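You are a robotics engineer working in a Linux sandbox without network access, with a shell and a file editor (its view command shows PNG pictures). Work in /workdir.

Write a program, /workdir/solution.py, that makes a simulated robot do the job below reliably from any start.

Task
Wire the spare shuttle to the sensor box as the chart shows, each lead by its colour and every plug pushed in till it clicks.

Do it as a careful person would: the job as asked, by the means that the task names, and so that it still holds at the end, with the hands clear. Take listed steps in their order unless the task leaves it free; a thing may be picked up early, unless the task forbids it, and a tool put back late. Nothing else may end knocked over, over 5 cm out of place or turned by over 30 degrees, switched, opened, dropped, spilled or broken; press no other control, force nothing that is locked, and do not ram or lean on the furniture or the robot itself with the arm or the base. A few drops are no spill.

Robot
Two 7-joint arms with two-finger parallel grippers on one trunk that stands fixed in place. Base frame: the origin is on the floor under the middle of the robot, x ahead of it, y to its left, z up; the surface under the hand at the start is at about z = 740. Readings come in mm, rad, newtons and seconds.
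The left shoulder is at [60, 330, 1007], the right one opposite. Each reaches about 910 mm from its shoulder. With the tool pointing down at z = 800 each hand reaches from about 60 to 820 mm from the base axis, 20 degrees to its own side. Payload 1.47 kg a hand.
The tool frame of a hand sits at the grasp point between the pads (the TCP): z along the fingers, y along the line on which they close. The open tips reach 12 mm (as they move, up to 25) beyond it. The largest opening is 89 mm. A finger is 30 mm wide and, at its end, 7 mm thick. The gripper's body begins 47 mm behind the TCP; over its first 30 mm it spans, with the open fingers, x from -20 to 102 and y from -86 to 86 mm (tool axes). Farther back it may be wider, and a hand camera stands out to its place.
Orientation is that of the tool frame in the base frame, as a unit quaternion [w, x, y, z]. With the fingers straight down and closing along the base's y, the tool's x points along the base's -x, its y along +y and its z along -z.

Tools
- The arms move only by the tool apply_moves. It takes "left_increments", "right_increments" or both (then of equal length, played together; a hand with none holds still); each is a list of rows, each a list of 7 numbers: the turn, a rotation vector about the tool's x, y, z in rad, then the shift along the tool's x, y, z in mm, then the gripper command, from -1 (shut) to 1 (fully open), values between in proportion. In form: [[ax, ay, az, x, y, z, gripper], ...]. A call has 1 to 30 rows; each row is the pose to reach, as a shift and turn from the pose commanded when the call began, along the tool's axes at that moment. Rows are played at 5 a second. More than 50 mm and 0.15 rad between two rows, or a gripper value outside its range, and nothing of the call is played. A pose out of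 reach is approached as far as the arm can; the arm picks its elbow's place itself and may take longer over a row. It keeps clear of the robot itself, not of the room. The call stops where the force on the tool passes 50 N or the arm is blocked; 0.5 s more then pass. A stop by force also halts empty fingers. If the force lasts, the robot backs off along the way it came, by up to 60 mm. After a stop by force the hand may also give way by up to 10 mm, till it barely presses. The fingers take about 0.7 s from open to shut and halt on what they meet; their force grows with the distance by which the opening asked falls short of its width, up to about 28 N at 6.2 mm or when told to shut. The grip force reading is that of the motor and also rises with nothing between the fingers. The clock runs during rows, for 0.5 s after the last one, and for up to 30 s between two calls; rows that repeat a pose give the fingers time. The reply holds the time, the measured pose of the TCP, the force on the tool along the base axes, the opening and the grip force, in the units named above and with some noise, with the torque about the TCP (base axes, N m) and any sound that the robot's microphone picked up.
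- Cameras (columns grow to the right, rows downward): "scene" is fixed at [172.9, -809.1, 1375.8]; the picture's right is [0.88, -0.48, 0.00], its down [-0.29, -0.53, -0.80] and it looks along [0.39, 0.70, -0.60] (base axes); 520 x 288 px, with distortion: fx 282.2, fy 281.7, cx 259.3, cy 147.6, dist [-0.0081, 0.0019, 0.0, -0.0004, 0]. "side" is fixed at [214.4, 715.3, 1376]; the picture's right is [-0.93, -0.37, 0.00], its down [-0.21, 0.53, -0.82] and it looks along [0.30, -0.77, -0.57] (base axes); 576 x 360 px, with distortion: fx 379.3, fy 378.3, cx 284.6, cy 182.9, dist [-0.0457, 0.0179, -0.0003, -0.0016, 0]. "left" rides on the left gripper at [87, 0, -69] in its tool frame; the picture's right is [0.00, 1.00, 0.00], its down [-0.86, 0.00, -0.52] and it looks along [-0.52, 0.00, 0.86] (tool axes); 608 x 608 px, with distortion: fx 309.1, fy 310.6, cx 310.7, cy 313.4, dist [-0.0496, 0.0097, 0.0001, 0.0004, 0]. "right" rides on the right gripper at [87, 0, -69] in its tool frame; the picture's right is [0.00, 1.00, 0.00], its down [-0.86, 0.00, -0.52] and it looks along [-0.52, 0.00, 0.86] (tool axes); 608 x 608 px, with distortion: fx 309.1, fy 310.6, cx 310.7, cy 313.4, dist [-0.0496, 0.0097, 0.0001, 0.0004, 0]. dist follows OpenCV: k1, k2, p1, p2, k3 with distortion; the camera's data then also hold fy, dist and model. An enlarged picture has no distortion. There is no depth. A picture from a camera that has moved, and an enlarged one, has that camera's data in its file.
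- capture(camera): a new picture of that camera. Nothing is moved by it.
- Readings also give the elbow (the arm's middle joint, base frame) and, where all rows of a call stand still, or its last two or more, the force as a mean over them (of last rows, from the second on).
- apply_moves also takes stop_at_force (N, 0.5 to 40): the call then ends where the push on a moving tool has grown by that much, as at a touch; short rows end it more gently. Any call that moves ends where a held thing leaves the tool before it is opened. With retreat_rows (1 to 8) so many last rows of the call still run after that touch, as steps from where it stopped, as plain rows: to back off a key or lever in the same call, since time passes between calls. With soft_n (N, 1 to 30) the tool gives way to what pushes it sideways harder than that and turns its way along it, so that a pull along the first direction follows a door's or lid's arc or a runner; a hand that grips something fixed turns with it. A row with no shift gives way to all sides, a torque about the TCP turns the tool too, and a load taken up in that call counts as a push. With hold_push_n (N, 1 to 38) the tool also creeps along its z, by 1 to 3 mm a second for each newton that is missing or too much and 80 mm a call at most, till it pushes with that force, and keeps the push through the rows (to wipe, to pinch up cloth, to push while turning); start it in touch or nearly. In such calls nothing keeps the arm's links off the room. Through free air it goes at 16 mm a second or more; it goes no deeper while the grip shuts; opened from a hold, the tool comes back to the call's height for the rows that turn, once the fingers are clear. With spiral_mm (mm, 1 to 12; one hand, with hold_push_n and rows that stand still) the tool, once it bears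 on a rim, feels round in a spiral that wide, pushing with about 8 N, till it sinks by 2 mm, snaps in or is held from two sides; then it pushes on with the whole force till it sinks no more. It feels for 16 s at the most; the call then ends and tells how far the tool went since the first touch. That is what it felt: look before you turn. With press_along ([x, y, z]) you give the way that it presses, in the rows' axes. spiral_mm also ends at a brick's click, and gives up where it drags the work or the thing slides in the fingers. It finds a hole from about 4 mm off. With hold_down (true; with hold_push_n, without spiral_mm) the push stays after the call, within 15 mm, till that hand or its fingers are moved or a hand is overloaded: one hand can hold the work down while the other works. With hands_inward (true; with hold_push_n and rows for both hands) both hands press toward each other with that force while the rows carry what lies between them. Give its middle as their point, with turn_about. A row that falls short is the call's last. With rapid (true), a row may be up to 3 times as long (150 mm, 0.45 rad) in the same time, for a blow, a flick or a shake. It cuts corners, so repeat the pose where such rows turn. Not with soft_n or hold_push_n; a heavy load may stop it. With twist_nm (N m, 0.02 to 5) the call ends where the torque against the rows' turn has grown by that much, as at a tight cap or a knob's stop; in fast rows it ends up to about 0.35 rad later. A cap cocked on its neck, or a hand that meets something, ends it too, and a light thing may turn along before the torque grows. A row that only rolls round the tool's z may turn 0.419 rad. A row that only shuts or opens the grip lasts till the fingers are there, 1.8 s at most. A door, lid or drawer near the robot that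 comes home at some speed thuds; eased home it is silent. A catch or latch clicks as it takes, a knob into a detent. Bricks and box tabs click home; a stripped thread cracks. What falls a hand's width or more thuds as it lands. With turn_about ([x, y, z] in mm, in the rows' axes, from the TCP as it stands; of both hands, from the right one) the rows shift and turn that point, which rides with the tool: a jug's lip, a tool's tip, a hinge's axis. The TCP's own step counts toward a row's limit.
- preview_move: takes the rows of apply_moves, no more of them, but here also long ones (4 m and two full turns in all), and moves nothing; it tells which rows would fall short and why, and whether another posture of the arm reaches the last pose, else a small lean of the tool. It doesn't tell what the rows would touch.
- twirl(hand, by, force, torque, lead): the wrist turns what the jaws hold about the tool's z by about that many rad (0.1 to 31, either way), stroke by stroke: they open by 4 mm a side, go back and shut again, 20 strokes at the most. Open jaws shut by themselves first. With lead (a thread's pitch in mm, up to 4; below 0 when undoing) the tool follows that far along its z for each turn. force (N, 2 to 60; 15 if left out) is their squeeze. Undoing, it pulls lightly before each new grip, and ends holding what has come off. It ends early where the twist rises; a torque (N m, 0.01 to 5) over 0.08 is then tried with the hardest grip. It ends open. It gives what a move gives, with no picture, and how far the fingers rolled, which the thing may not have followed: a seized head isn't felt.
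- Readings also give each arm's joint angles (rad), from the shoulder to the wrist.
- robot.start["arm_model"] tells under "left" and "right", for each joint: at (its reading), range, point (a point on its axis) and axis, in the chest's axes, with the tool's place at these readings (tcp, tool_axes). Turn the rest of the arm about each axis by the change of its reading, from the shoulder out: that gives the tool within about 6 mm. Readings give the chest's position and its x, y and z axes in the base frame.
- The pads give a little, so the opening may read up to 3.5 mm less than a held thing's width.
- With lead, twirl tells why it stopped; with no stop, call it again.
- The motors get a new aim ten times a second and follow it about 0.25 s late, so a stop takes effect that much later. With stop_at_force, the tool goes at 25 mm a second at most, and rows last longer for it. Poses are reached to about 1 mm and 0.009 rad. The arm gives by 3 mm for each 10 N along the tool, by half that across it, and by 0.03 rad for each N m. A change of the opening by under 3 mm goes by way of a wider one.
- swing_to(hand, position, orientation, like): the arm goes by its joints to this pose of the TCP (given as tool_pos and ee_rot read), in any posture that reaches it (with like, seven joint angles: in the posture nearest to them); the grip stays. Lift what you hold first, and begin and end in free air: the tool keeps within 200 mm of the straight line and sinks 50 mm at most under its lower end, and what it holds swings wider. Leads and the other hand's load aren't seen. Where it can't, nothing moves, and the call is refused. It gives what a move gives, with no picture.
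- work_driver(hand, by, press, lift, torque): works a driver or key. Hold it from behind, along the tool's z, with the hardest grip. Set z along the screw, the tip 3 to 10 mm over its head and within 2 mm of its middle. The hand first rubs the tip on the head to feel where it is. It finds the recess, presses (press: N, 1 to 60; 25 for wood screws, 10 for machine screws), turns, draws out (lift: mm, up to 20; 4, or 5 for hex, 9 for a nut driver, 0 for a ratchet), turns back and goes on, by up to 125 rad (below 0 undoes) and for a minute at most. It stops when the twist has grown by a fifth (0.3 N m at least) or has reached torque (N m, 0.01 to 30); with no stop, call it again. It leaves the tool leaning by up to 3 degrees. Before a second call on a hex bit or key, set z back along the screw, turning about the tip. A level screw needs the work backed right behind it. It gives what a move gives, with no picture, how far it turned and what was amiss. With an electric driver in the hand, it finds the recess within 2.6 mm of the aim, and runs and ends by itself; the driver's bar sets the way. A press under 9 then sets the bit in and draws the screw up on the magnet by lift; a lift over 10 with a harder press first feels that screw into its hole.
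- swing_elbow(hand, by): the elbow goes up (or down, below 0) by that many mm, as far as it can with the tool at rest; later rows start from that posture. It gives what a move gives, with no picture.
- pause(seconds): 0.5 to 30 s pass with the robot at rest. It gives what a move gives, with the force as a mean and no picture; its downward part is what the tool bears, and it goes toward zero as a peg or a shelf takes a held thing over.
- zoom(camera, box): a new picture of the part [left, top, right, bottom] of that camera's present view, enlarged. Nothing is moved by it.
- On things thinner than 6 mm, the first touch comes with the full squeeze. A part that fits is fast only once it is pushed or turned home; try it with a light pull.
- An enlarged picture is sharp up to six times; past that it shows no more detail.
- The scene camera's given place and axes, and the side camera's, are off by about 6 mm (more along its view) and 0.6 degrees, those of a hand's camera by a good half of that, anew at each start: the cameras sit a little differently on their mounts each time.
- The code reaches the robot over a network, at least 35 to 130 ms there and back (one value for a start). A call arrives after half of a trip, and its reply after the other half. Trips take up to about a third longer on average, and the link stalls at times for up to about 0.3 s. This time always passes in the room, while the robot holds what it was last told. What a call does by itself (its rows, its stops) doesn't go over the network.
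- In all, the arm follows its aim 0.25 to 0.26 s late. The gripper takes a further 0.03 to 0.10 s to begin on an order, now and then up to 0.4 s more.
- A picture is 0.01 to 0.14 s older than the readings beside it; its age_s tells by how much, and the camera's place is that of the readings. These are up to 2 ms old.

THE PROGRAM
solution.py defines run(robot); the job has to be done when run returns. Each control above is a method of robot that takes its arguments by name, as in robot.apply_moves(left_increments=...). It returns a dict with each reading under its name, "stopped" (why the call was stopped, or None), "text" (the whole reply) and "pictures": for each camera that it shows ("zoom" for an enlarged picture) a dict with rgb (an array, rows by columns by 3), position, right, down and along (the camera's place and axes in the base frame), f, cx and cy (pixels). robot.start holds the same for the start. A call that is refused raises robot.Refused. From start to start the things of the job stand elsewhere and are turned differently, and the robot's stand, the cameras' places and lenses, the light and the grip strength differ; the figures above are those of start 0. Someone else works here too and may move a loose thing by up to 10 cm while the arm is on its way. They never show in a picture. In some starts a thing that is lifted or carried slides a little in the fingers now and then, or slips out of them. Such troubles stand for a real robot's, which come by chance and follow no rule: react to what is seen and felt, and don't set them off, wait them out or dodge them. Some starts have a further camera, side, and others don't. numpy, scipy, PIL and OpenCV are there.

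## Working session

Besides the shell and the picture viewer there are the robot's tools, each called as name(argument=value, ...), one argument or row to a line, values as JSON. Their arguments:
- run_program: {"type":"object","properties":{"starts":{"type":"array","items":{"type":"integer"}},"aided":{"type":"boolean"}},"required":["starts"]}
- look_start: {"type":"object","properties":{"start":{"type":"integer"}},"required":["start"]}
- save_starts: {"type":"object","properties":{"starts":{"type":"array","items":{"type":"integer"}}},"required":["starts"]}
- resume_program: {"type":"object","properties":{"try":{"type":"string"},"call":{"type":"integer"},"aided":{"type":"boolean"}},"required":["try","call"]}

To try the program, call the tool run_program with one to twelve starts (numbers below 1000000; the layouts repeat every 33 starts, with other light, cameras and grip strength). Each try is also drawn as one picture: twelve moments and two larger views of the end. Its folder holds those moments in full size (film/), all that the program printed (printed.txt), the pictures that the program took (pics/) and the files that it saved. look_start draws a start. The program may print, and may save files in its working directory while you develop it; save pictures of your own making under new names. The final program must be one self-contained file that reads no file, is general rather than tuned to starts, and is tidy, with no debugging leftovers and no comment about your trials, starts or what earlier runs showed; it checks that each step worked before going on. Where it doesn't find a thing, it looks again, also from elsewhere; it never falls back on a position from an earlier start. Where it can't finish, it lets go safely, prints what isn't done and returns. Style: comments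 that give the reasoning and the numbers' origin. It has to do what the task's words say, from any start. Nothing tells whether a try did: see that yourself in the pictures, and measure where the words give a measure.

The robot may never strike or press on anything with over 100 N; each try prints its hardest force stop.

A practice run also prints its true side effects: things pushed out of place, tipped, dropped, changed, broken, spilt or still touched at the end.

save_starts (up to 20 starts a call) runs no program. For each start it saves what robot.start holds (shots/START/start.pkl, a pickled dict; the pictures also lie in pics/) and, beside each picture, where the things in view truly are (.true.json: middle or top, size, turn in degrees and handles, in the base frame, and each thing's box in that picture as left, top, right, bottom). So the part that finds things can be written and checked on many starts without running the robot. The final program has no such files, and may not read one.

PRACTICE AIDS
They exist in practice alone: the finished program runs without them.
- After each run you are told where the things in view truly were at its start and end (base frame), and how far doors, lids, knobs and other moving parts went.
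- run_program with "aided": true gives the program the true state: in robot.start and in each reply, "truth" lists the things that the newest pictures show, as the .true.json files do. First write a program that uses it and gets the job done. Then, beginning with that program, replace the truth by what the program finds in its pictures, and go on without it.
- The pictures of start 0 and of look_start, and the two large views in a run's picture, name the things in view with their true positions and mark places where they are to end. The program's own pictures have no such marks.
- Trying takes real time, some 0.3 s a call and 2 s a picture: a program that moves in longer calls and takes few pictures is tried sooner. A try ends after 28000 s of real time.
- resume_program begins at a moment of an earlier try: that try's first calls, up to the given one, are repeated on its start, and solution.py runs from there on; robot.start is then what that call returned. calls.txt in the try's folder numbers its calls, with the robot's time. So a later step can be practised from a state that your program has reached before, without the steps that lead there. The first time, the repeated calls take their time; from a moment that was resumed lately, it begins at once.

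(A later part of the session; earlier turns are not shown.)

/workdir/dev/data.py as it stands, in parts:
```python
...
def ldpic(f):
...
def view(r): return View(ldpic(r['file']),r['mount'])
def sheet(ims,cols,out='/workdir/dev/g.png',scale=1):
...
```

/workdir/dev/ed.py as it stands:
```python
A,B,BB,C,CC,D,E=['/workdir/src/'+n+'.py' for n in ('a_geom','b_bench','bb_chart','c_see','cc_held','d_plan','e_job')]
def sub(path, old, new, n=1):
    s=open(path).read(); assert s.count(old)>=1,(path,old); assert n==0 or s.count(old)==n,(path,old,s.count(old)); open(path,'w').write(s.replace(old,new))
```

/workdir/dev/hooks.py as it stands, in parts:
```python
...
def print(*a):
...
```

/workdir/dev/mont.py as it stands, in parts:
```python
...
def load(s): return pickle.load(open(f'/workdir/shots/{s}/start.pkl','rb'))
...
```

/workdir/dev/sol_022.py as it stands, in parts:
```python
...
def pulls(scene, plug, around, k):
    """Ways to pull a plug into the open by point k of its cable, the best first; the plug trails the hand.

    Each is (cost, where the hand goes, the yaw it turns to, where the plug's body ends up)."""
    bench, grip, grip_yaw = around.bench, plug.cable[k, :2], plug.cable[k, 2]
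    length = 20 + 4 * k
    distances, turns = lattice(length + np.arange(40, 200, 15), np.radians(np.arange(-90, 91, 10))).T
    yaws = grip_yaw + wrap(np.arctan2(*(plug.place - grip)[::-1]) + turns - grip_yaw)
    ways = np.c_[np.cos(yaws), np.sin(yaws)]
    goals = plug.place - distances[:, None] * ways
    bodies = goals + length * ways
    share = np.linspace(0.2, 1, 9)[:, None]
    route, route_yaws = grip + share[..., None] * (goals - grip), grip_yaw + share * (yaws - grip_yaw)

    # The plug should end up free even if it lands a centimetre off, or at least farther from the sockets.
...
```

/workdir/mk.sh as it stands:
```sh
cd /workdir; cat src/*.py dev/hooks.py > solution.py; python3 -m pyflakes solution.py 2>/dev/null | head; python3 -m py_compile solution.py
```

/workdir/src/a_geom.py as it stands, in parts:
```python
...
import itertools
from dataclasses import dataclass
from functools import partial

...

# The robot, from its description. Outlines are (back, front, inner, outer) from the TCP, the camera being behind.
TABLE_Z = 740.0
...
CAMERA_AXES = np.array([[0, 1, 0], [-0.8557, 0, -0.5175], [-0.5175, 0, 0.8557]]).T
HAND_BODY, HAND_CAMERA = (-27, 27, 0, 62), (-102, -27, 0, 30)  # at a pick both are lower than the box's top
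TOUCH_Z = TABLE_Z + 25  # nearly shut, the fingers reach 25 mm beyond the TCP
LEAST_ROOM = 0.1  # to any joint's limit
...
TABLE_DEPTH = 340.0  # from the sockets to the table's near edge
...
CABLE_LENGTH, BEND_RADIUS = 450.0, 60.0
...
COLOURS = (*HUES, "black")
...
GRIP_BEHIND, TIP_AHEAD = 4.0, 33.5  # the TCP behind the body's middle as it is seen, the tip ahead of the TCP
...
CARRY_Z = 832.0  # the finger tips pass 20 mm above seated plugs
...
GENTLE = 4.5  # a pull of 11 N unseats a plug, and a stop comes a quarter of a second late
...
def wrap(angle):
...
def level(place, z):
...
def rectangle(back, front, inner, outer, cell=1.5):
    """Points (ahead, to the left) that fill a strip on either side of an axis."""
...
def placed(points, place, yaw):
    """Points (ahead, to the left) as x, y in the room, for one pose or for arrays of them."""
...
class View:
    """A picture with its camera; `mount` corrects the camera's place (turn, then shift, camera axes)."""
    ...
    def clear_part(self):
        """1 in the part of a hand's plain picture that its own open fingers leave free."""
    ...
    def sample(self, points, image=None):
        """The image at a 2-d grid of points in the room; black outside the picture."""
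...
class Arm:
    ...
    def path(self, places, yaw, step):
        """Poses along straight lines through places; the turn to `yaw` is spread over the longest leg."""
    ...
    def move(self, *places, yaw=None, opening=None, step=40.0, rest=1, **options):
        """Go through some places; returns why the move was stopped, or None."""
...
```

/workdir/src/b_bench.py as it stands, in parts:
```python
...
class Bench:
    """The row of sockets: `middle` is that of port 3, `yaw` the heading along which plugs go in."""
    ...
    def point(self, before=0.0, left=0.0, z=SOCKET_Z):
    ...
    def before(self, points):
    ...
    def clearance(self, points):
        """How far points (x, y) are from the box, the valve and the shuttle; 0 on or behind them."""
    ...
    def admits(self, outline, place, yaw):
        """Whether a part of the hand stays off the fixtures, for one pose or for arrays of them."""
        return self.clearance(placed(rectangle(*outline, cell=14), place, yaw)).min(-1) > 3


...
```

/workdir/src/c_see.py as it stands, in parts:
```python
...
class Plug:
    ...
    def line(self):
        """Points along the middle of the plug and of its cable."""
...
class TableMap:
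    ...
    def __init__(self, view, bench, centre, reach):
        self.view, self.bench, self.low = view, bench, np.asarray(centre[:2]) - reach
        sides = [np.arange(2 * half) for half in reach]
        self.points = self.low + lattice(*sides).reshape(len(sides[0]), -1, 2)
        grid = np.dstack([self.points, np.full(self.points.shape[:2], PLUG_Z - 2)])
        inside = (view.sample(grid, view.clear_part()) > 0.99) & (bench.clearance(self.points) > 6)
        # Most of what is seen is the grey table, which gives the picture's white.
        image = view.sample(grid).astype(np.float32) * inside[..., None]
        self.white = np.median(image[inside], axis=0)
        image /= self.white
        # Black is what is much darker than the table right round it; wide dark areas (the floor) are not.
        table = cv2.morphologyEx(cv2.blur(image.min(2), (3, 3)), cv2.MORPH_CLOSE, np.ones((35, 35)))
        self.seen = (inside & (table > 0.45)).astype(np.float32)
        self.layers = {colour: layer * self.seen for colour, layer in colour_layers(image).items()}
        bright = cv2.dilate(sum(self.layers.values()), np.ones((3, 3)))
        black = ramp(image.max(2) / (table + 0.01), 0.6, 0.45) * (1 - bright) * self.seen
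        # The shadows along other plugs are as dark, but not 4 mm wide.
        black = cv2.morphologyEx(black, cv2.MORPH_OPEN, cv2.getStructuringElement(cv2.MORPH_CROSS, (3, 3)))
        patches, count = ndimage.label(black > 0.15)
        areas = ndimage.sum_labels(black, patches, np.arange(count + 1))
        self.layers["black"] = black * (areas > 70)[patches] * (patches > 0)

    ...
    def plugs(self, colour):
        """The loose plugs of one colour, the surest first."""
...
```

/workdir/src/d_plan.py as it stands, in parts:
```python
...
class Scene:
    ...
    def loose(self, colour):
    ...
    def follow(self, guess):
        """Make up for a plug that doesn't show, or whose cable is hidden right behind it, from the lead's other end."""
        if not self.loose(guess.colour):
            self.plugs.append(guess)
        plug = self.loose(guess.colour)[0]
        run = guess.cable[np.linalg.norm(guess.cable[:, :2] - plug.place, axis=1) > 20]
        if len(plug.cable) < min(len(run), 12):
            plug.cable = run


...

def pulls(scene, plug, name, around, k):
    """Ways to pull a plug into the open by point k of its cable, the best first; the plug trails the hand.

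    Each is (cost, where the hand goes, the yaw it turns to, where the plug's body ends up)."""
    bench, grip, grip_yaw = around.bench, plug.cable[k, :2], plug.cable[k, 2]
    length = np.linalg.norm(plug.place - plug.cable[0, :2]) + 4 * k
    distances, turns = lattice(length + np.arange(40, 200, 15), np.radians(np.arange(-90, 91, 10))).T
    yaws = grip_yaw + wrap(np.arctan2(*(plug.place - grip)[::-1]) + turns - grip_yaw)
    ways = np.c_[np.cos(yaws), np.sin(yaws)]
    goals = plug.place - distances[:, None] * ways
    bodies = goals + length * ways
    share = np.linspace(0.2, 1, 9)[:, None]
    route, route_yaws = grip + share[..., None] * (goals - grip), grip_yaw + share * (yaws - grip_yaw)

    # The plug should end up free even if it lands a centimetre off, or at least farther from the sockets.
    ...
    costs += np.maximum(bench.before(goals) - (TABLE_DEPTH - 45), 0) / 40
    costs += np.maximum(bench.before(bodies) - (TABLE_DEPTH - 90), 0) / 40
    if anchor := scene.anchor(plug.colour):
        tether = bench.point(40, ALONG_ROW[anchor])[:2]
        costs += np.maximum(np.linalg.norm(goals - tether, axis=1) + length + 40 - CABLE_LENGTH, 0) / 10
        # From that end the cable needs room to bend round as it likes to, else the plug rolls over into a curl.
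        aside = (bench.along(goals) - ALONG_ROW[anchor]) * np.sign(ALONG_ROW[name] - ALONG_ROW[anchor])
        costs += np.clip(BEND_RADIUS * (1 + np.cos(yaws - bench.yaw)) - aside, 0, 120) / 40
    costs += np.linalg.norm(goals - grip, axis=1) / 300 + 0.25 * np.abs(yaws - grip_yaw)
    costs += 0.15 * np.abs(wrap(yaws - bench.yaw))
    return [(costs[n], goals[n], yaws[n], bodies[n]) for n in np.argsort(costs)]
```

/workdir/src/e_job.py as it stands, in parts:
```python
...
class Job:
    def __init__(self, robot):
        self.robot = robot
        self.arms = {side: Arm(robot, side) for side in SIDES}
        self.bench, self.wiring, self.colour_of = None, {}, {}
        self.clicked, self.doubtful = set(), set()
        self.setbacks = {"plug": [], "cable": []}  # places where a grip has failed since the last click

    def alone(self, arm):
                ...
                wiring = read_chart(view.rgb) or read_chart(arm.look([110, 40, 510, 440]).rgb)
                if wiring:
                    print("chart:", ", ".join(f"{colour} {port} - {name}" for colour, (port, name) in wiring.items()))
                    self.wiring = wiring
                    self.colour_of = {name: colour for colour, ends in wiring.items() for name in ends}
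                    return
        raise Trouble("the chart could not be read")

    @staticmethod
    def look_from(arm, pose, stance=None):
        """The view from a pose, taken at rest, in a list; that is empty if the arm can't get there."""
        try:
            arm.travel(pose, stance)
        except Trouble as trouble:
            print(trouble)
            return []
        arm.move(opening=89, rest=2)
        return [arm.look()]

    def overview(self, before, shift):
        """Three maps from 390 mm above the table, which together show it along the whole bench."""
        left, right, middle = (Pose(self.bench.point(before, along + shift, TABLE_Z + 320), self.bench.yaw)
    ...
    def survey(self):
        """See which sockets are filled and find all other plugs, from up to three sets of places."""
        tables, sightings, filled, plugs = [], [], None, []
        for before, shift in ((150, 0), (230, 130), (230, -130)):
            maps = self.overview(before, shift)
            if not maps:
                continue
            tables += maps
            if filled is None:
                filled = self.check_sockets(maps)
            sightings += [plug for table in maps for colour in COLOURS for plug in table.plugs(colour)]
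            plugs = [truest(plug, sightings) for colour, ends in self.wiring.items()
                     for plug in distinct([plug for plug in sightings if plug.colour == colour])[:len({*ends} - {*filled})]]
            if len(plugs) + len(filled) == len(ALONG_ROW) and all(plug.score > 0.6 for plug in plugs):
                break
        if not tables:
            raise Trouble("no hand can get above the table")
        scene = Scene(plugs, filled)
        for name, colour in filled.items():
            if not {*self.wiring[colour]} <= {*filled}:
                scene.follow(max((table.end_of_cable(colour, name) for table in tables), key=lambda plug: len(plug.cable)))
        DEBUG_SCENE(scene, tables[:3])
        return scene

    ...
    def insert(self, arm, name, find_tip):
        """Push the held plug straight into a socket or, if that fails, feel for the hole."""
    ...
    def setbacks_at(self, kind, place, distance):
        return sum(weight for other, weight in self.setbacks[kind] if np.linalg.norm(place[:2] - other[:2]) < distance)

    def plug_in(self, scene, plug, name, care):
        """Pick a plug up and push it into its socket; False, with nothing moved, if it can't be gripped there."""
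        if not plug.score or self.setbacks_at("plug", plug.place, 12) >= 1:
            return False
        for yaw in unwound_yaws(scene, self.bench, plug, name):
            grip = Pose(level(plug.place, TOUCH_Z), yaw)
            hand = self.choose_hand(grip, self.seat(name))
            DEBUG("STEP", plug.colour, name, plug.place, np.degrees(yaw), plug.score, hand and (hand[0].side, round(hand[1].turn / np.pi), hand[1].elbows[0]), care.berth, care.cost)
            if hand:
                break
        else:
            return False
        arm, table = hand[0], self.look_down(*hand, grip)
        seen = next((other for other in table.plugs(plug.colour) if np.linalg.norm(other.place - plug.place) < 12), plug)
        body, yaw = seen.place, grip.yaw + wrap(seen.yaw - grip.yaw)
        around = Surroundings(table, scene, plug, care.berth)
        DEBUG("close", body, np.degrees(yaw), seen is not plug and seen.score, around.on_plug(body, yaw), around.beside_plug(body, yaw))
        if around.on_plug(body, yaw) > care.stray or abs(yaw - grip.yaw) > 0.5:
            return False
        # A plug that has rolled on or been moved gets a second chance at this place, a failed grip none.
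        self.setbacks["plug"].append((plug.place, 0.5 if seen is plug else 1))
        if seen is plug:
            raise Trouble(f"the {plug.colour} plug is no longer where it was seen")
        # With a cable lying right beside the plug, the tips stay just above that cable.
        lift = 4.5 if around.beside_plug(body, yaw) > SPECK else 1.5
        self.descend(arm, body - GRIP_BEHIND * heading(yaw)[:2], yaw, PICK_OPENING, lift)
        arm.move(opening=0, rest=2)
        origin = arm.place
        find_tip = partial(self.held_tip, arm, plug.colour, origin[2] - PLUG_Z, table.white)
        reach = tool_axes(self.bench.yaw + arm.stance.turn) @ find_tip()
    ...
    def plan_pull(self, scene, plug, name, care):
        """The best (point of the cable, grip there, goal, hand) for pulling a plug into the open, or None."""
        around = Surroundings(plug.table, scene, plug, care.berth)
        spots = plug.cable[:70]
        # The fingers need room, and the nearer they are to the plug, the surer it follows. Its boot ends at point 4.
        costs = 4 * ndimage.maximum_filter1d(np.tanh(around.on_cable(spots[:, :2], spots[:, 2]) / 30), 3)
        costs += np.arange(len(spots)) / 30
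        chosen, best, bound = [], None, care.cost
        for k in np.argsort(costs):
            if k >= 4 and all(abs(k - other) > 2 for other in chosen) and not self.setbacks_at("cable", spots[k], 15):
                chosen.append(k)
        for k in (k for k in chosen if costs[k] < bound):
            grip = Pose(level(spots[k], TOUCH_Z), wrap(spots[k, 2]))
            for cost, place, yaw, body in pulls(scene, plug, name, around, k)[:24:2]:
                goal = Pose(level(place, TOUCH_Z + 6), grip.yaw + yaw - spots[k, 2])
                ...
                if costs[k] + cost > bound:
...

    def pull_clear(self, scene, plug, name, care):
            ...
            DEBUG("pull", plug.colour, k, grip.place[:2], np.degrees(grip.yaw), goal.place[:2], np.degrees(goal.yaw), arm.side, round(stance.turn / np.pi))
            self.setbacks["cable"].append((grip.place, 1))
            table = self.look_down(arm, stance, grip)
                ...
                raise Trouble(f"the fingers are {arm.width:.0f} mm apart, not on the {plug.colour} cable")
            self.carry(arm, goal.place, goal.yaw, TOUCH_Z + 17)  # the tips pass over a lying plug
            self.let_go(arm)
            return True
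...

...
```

```bash
cd /workdir && ls runs/*/hand.png; python3 - <<'EOF'
import sys; sys.path.insert(0,'dev')
from data import *
# the fixtures' fronts, unwarped from a calibration view
import glob,pickle
d='runs/023_start28'
mounts,(mid,yaw)=pickle.load(open(d+'/cal.pkl','rb')); b=Bench(mid,yaw)
F=sorted(glob.glob(d+'/pics/*.png')); print([f.split('/')[-1] for f in F[:22]])
ims=[]
for f in (F[4],F[5]):
    v=View(ldpic(f),mounts['left' if 'left' in f else 'right'])
    zs=np.arange(900,730,-.7); ls=np.arange(400,-470,-.7)
    G=b.point(0,ls[None,:,None],zs[:,None,None]); im=np.ascontiguousarray(v.sample(G))
    for z in (812,825,845): cv2.line(im,(0,int((900-z)/.7)),(im.shape[1],int((900-z)/.7)),(255,0,0))
    ims.append(im)
sheet(ims,1)
EOF
```

```text
runs/012_start0/hand.png
['000_left.png', '000_right.png', '000_scene.png', '000_side.png', '007_left.png', '008_right.png', '013_left.png', '016_left.png', '020_left.png', '023_left.png', '027_left.png', '030_left.png', '035_right.png', '039_right.png', '042_right.png', '046_right.png', '049_right.png', '053_right.png', '058_left.png', '061_left.png', '065_right.png', '068_left.png']
```

View /workdir/dev/g.png

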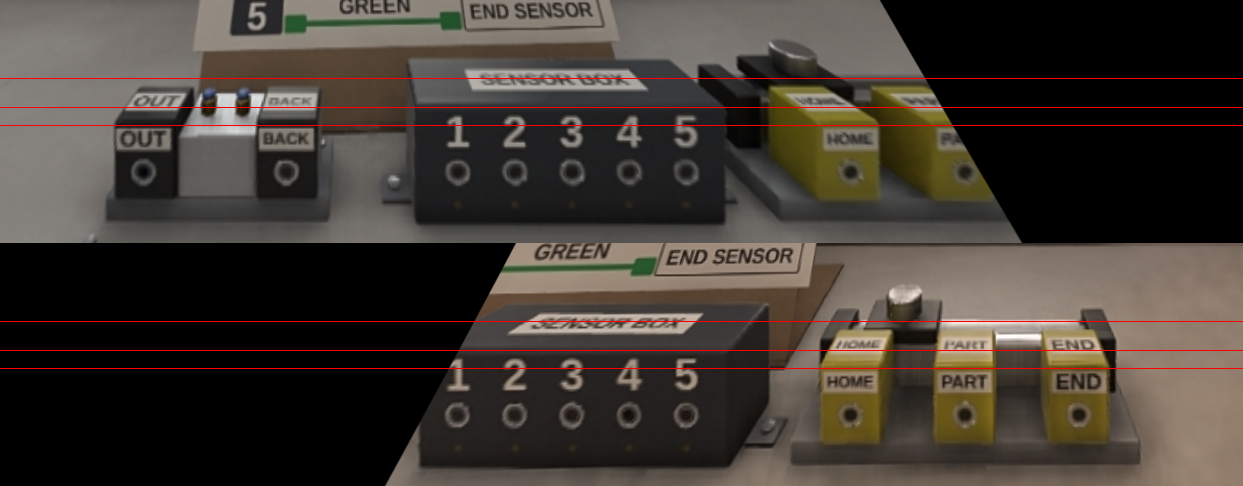

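View /workdir/runs/012_start0/hand.png

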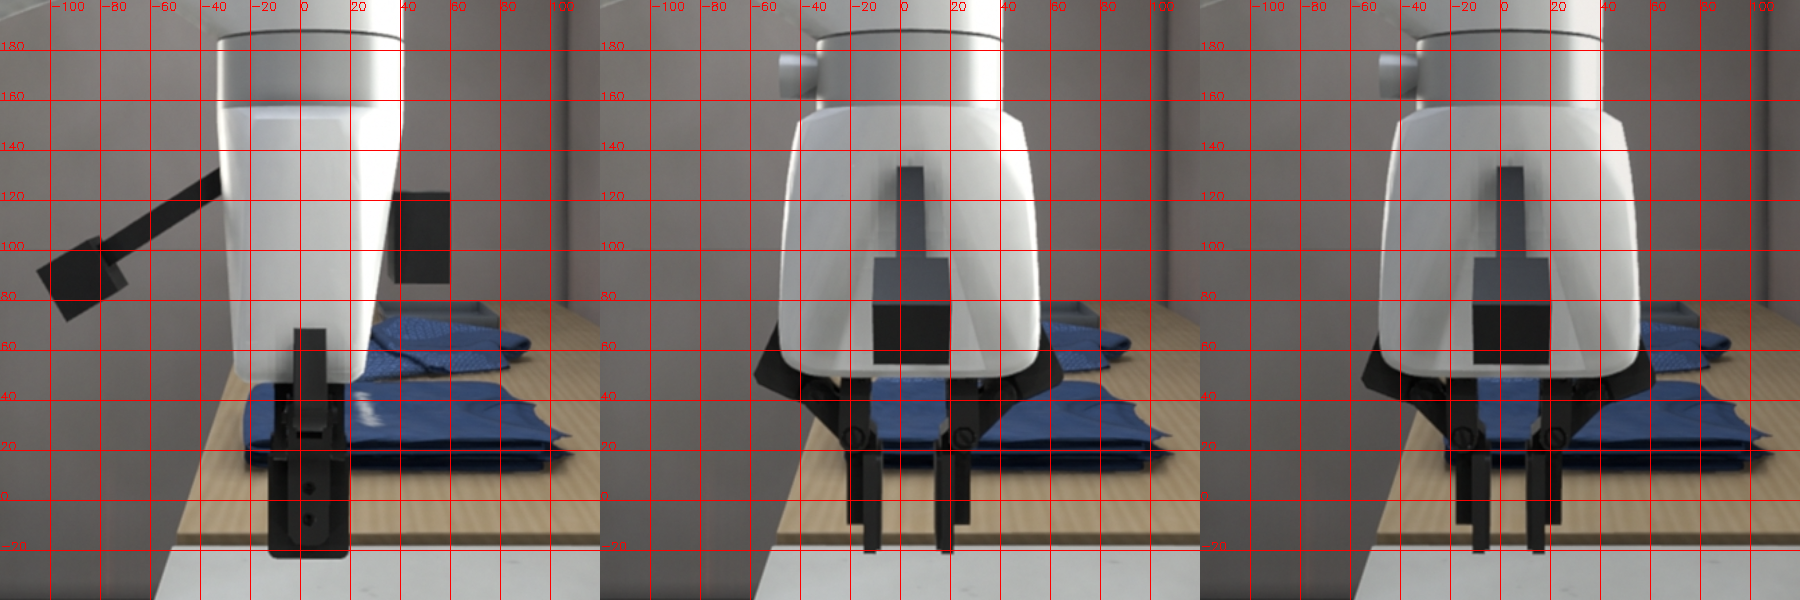

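```bash
cd /workdir && python3 - <<'EOF'
import sys; sys.path.insert(0,'/workdir/dev')
from ed import *
sub(A,'''HAND_BODY, HAND_CAMERA = (-27, 27, 0, 62), (-102, -27, 0, 30)  # at a pick both are lower than the box's top
''','''HAND_BODY = ((-30, 23, 0, 25), (-22, 16, 25, 52), (-8, 8, 52, 62))  # what is lower than the box's top at a pick
HAND_CAMERA = ((-108, -30, 0, 30),)
''')
sub(A,'''# The robot, from its description. Outlines are (back, front, inner, outer) from the TCP, the camera being behind.''',
'''# The robot, from its description and from pictures that one hand took of the other. Outlines are made of strips
# (back, front, inner, outer) on either side of the TCP, the camera being behind.''')
sub(B,'''        return self.clearance(placed(rectangle(*outline, cell=14), place, yaw)).min(-1) > 3''',
'''        points = np.vstack([rectangle(*strip, cell=20) for strip in outline])
        return self.clearance(placed(points, place, yaw)).min(-1) > 3''')
sub(C,'''        inside = (view.sample(grid, view.clear_part()) > 0.99) & (bench.clearance(self.points) > 6)
''','''        inside = ((view.sample(grid, view.clear_part()) > 0.99) & (bench.clearance(self.points) > 6)
                  & (bench.before(self.points) < TABLE_DEPTH))
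''')
sub(D,'''        """Make up for a plug that doesn't show, or whose cable is hidden right behind it, from the lead's other end."""
        if not self.loose(guess.colour):
            self.plugs.append(guess)
        plug = self.loose(guess.colour)[0]
        run = guess.cable[np.linalg.norm(guess.cable[:, :2] - plug.place, axis=1) > 20]
        if len(plug.cable) < min(len(run), 12):
            plug.cable = run
''','''        """Make up for a plug that doesn't show, or for a hidden stretch of its cable, from the lead's other end."""
        if not self.loose(guess.colour):
            self.plugs.append(guess)
            return
        plug = self.loose(guess.colour)[0]
        near, far = plug.cable, guess.cable
        hidden = int(np.linalg.norm(far[0, :2] - near[-1, :2]) / 4)
        if hidden < 25 and 4 * (len(near) + hidden + len(far)) < CABLE_LENGTH:
            far = far + [0, 0, near[-1, 2] + wrap(far[0, 2] - near[-1, 2]) - far[0, 2]]
            plug.cable = np.vstack([near[:-1], np.linspace(near[-1], far[0], hidden, endpoint=False), far])
''')
sub(D,'    length = np.linalg.norm(plug.place - plug.cable[0, :2]) + 4 * k\n','    length = 20 + 4 * k\n')
sub(D,'def pulls(scene, plug, name, around, k):','def pulls(scene, plug, name, around, k, least):')
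sub(D,'''    """Ways to pull a plug into the open by point k of its cable, the best first; the plug trails the hand.

    Each is (cost, where the hand goes, the yaw it turns to, where the plug's body ends up)."""''','''    """Ways to pull a plug `least` mm or more into the open by point k of its cable; the plug trails the hand.

    Each is (cost, where the hand goes, the yaw it turns to, where the plug's body ends up), the best first."""''')
sub(D,'np.arange(40, 200, 15)','np.arange(least, 200, 15)')
sub(D,'costs += np.linalg.norm(goals - grip, axis=1) / 300','costs += np.linalg.norm(goals - grip, axis=1) / 300')
sub(E,'''        self.setbacks = {"plug": [], "cable": []}  # places where a grip has failed since the last click
''','''        # Since the last click: the places of failed grips on a "plug" or a "cable", of "sightings" that a closer
        # look did not bear out and, under each colour, of the pulls on that lead.
        self.setbacks = defaultdict(list)
''')
sub(A,'from dataclasses import dataclass\n','from collections import defaultdict\nfrom dataclasses import dataclass\n')
sub(E,'''self.setbacks = {"plug": [], "cable": []}''','self.setbacks.clear()',2)
sub(E,'''sum(weight for other, weight in self.setbacks[kind] if np.linalg.norm(place[:2] - other[:2]) < distance)''',
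'''sum(np.linalg.norm(place[:2] - other[:2]) < distance for other in self.setbacks[kind])''')
sub(E,'''self.setbacks_at("plug", plug.place, 12) >= 1:''','''self.setbacks_at("plug", plug.place, 12):''')
sub(E,'''        # A plug that has rolled on or been moved gets a second chance at this place, a failed grip none.
        self.setbacks["plug"].append((plug.place, 0.5 if seen is plug else 1))
''','''        self.setbacks["sightings" if seen is plug else "plug"].append(plug.place)
''')
sub(E,'''            sightings += [plug for table in maps for colour in COLOURS for plug in table.plugs(colour)]
''','''            sightings += [plug for table in maps for colour in COLOURS for plug in table.plugs(colour)
                          if self.setbacks_at("sightings", plug.place, 12) < 2]
''')
sub(E,'''self.setbacks["cable"].append((grip.place, 1))''','''self.setbacks["cable"].append(grip.place)''')
sub(E,'''        chosen, best, bound = [], None, care.cost
''','''        # A cable that is caught on another springs back after a short pull, so each further one is longer.
        least = min(40 + 35 * len(self.setbacks[plug.colour]), 110)
        chosen, best, bound = [], None, care.cost
''')
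sub(E,'pulls(scene, plug, name, around, k)','pulls(scene, plug, name, around, k, least)')
sub(E,'''            self.carry(arm, goal.place, goal.yaw, TOUCH_Z + 17)  # the tips pass over a lying plug
''','''            self.setbacks[plug.colour].append(grip.place)
            self.carry(arm, goal.place, goal.yaw, TOUCH_Z + 17)  # the tips pass over a lying plug
''')
sub(E,'''    @staticmethod
    def carry(arm, goal, yaw, height=CARRY_Z):
        """Up, across and down with something in the hand. If that is held back, the hand gives way again."""
        start = arm.place
        stopped = arm.move(level(start, height), level(goal, height), goal, yaw=yaw, step=12, stop_at_force=GENTLE)
''','''    def carry(self, arm, goal, yaw, height=CARRY_Z):
        """Up, across and down with something in the hand. If that is held back, the hand gives way again."""
        start = arm.place
        # Near the sockets the way up slants outward, so that a plug's tip clears them however it is turned.
        up = level(start, height) - np.clip(TIP_AHEAD + 12 - self.bench.before(start), 0, 20) * self.bench.inward
        stopped = arm.move(up, level(goal, height), goal, yaw=yaw, step=12, stop_at_force=GENTLE)
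''')
EOF
sh mk.sh && python3 -c "import solution" ; rm -f log.txt;  python3 dev/grid.py dev/g.png 2 0.9 runs/023_start19/map0[1-9].jpg runs/023_start19/map1[0-9].jpg
```

```text
(no output)
```

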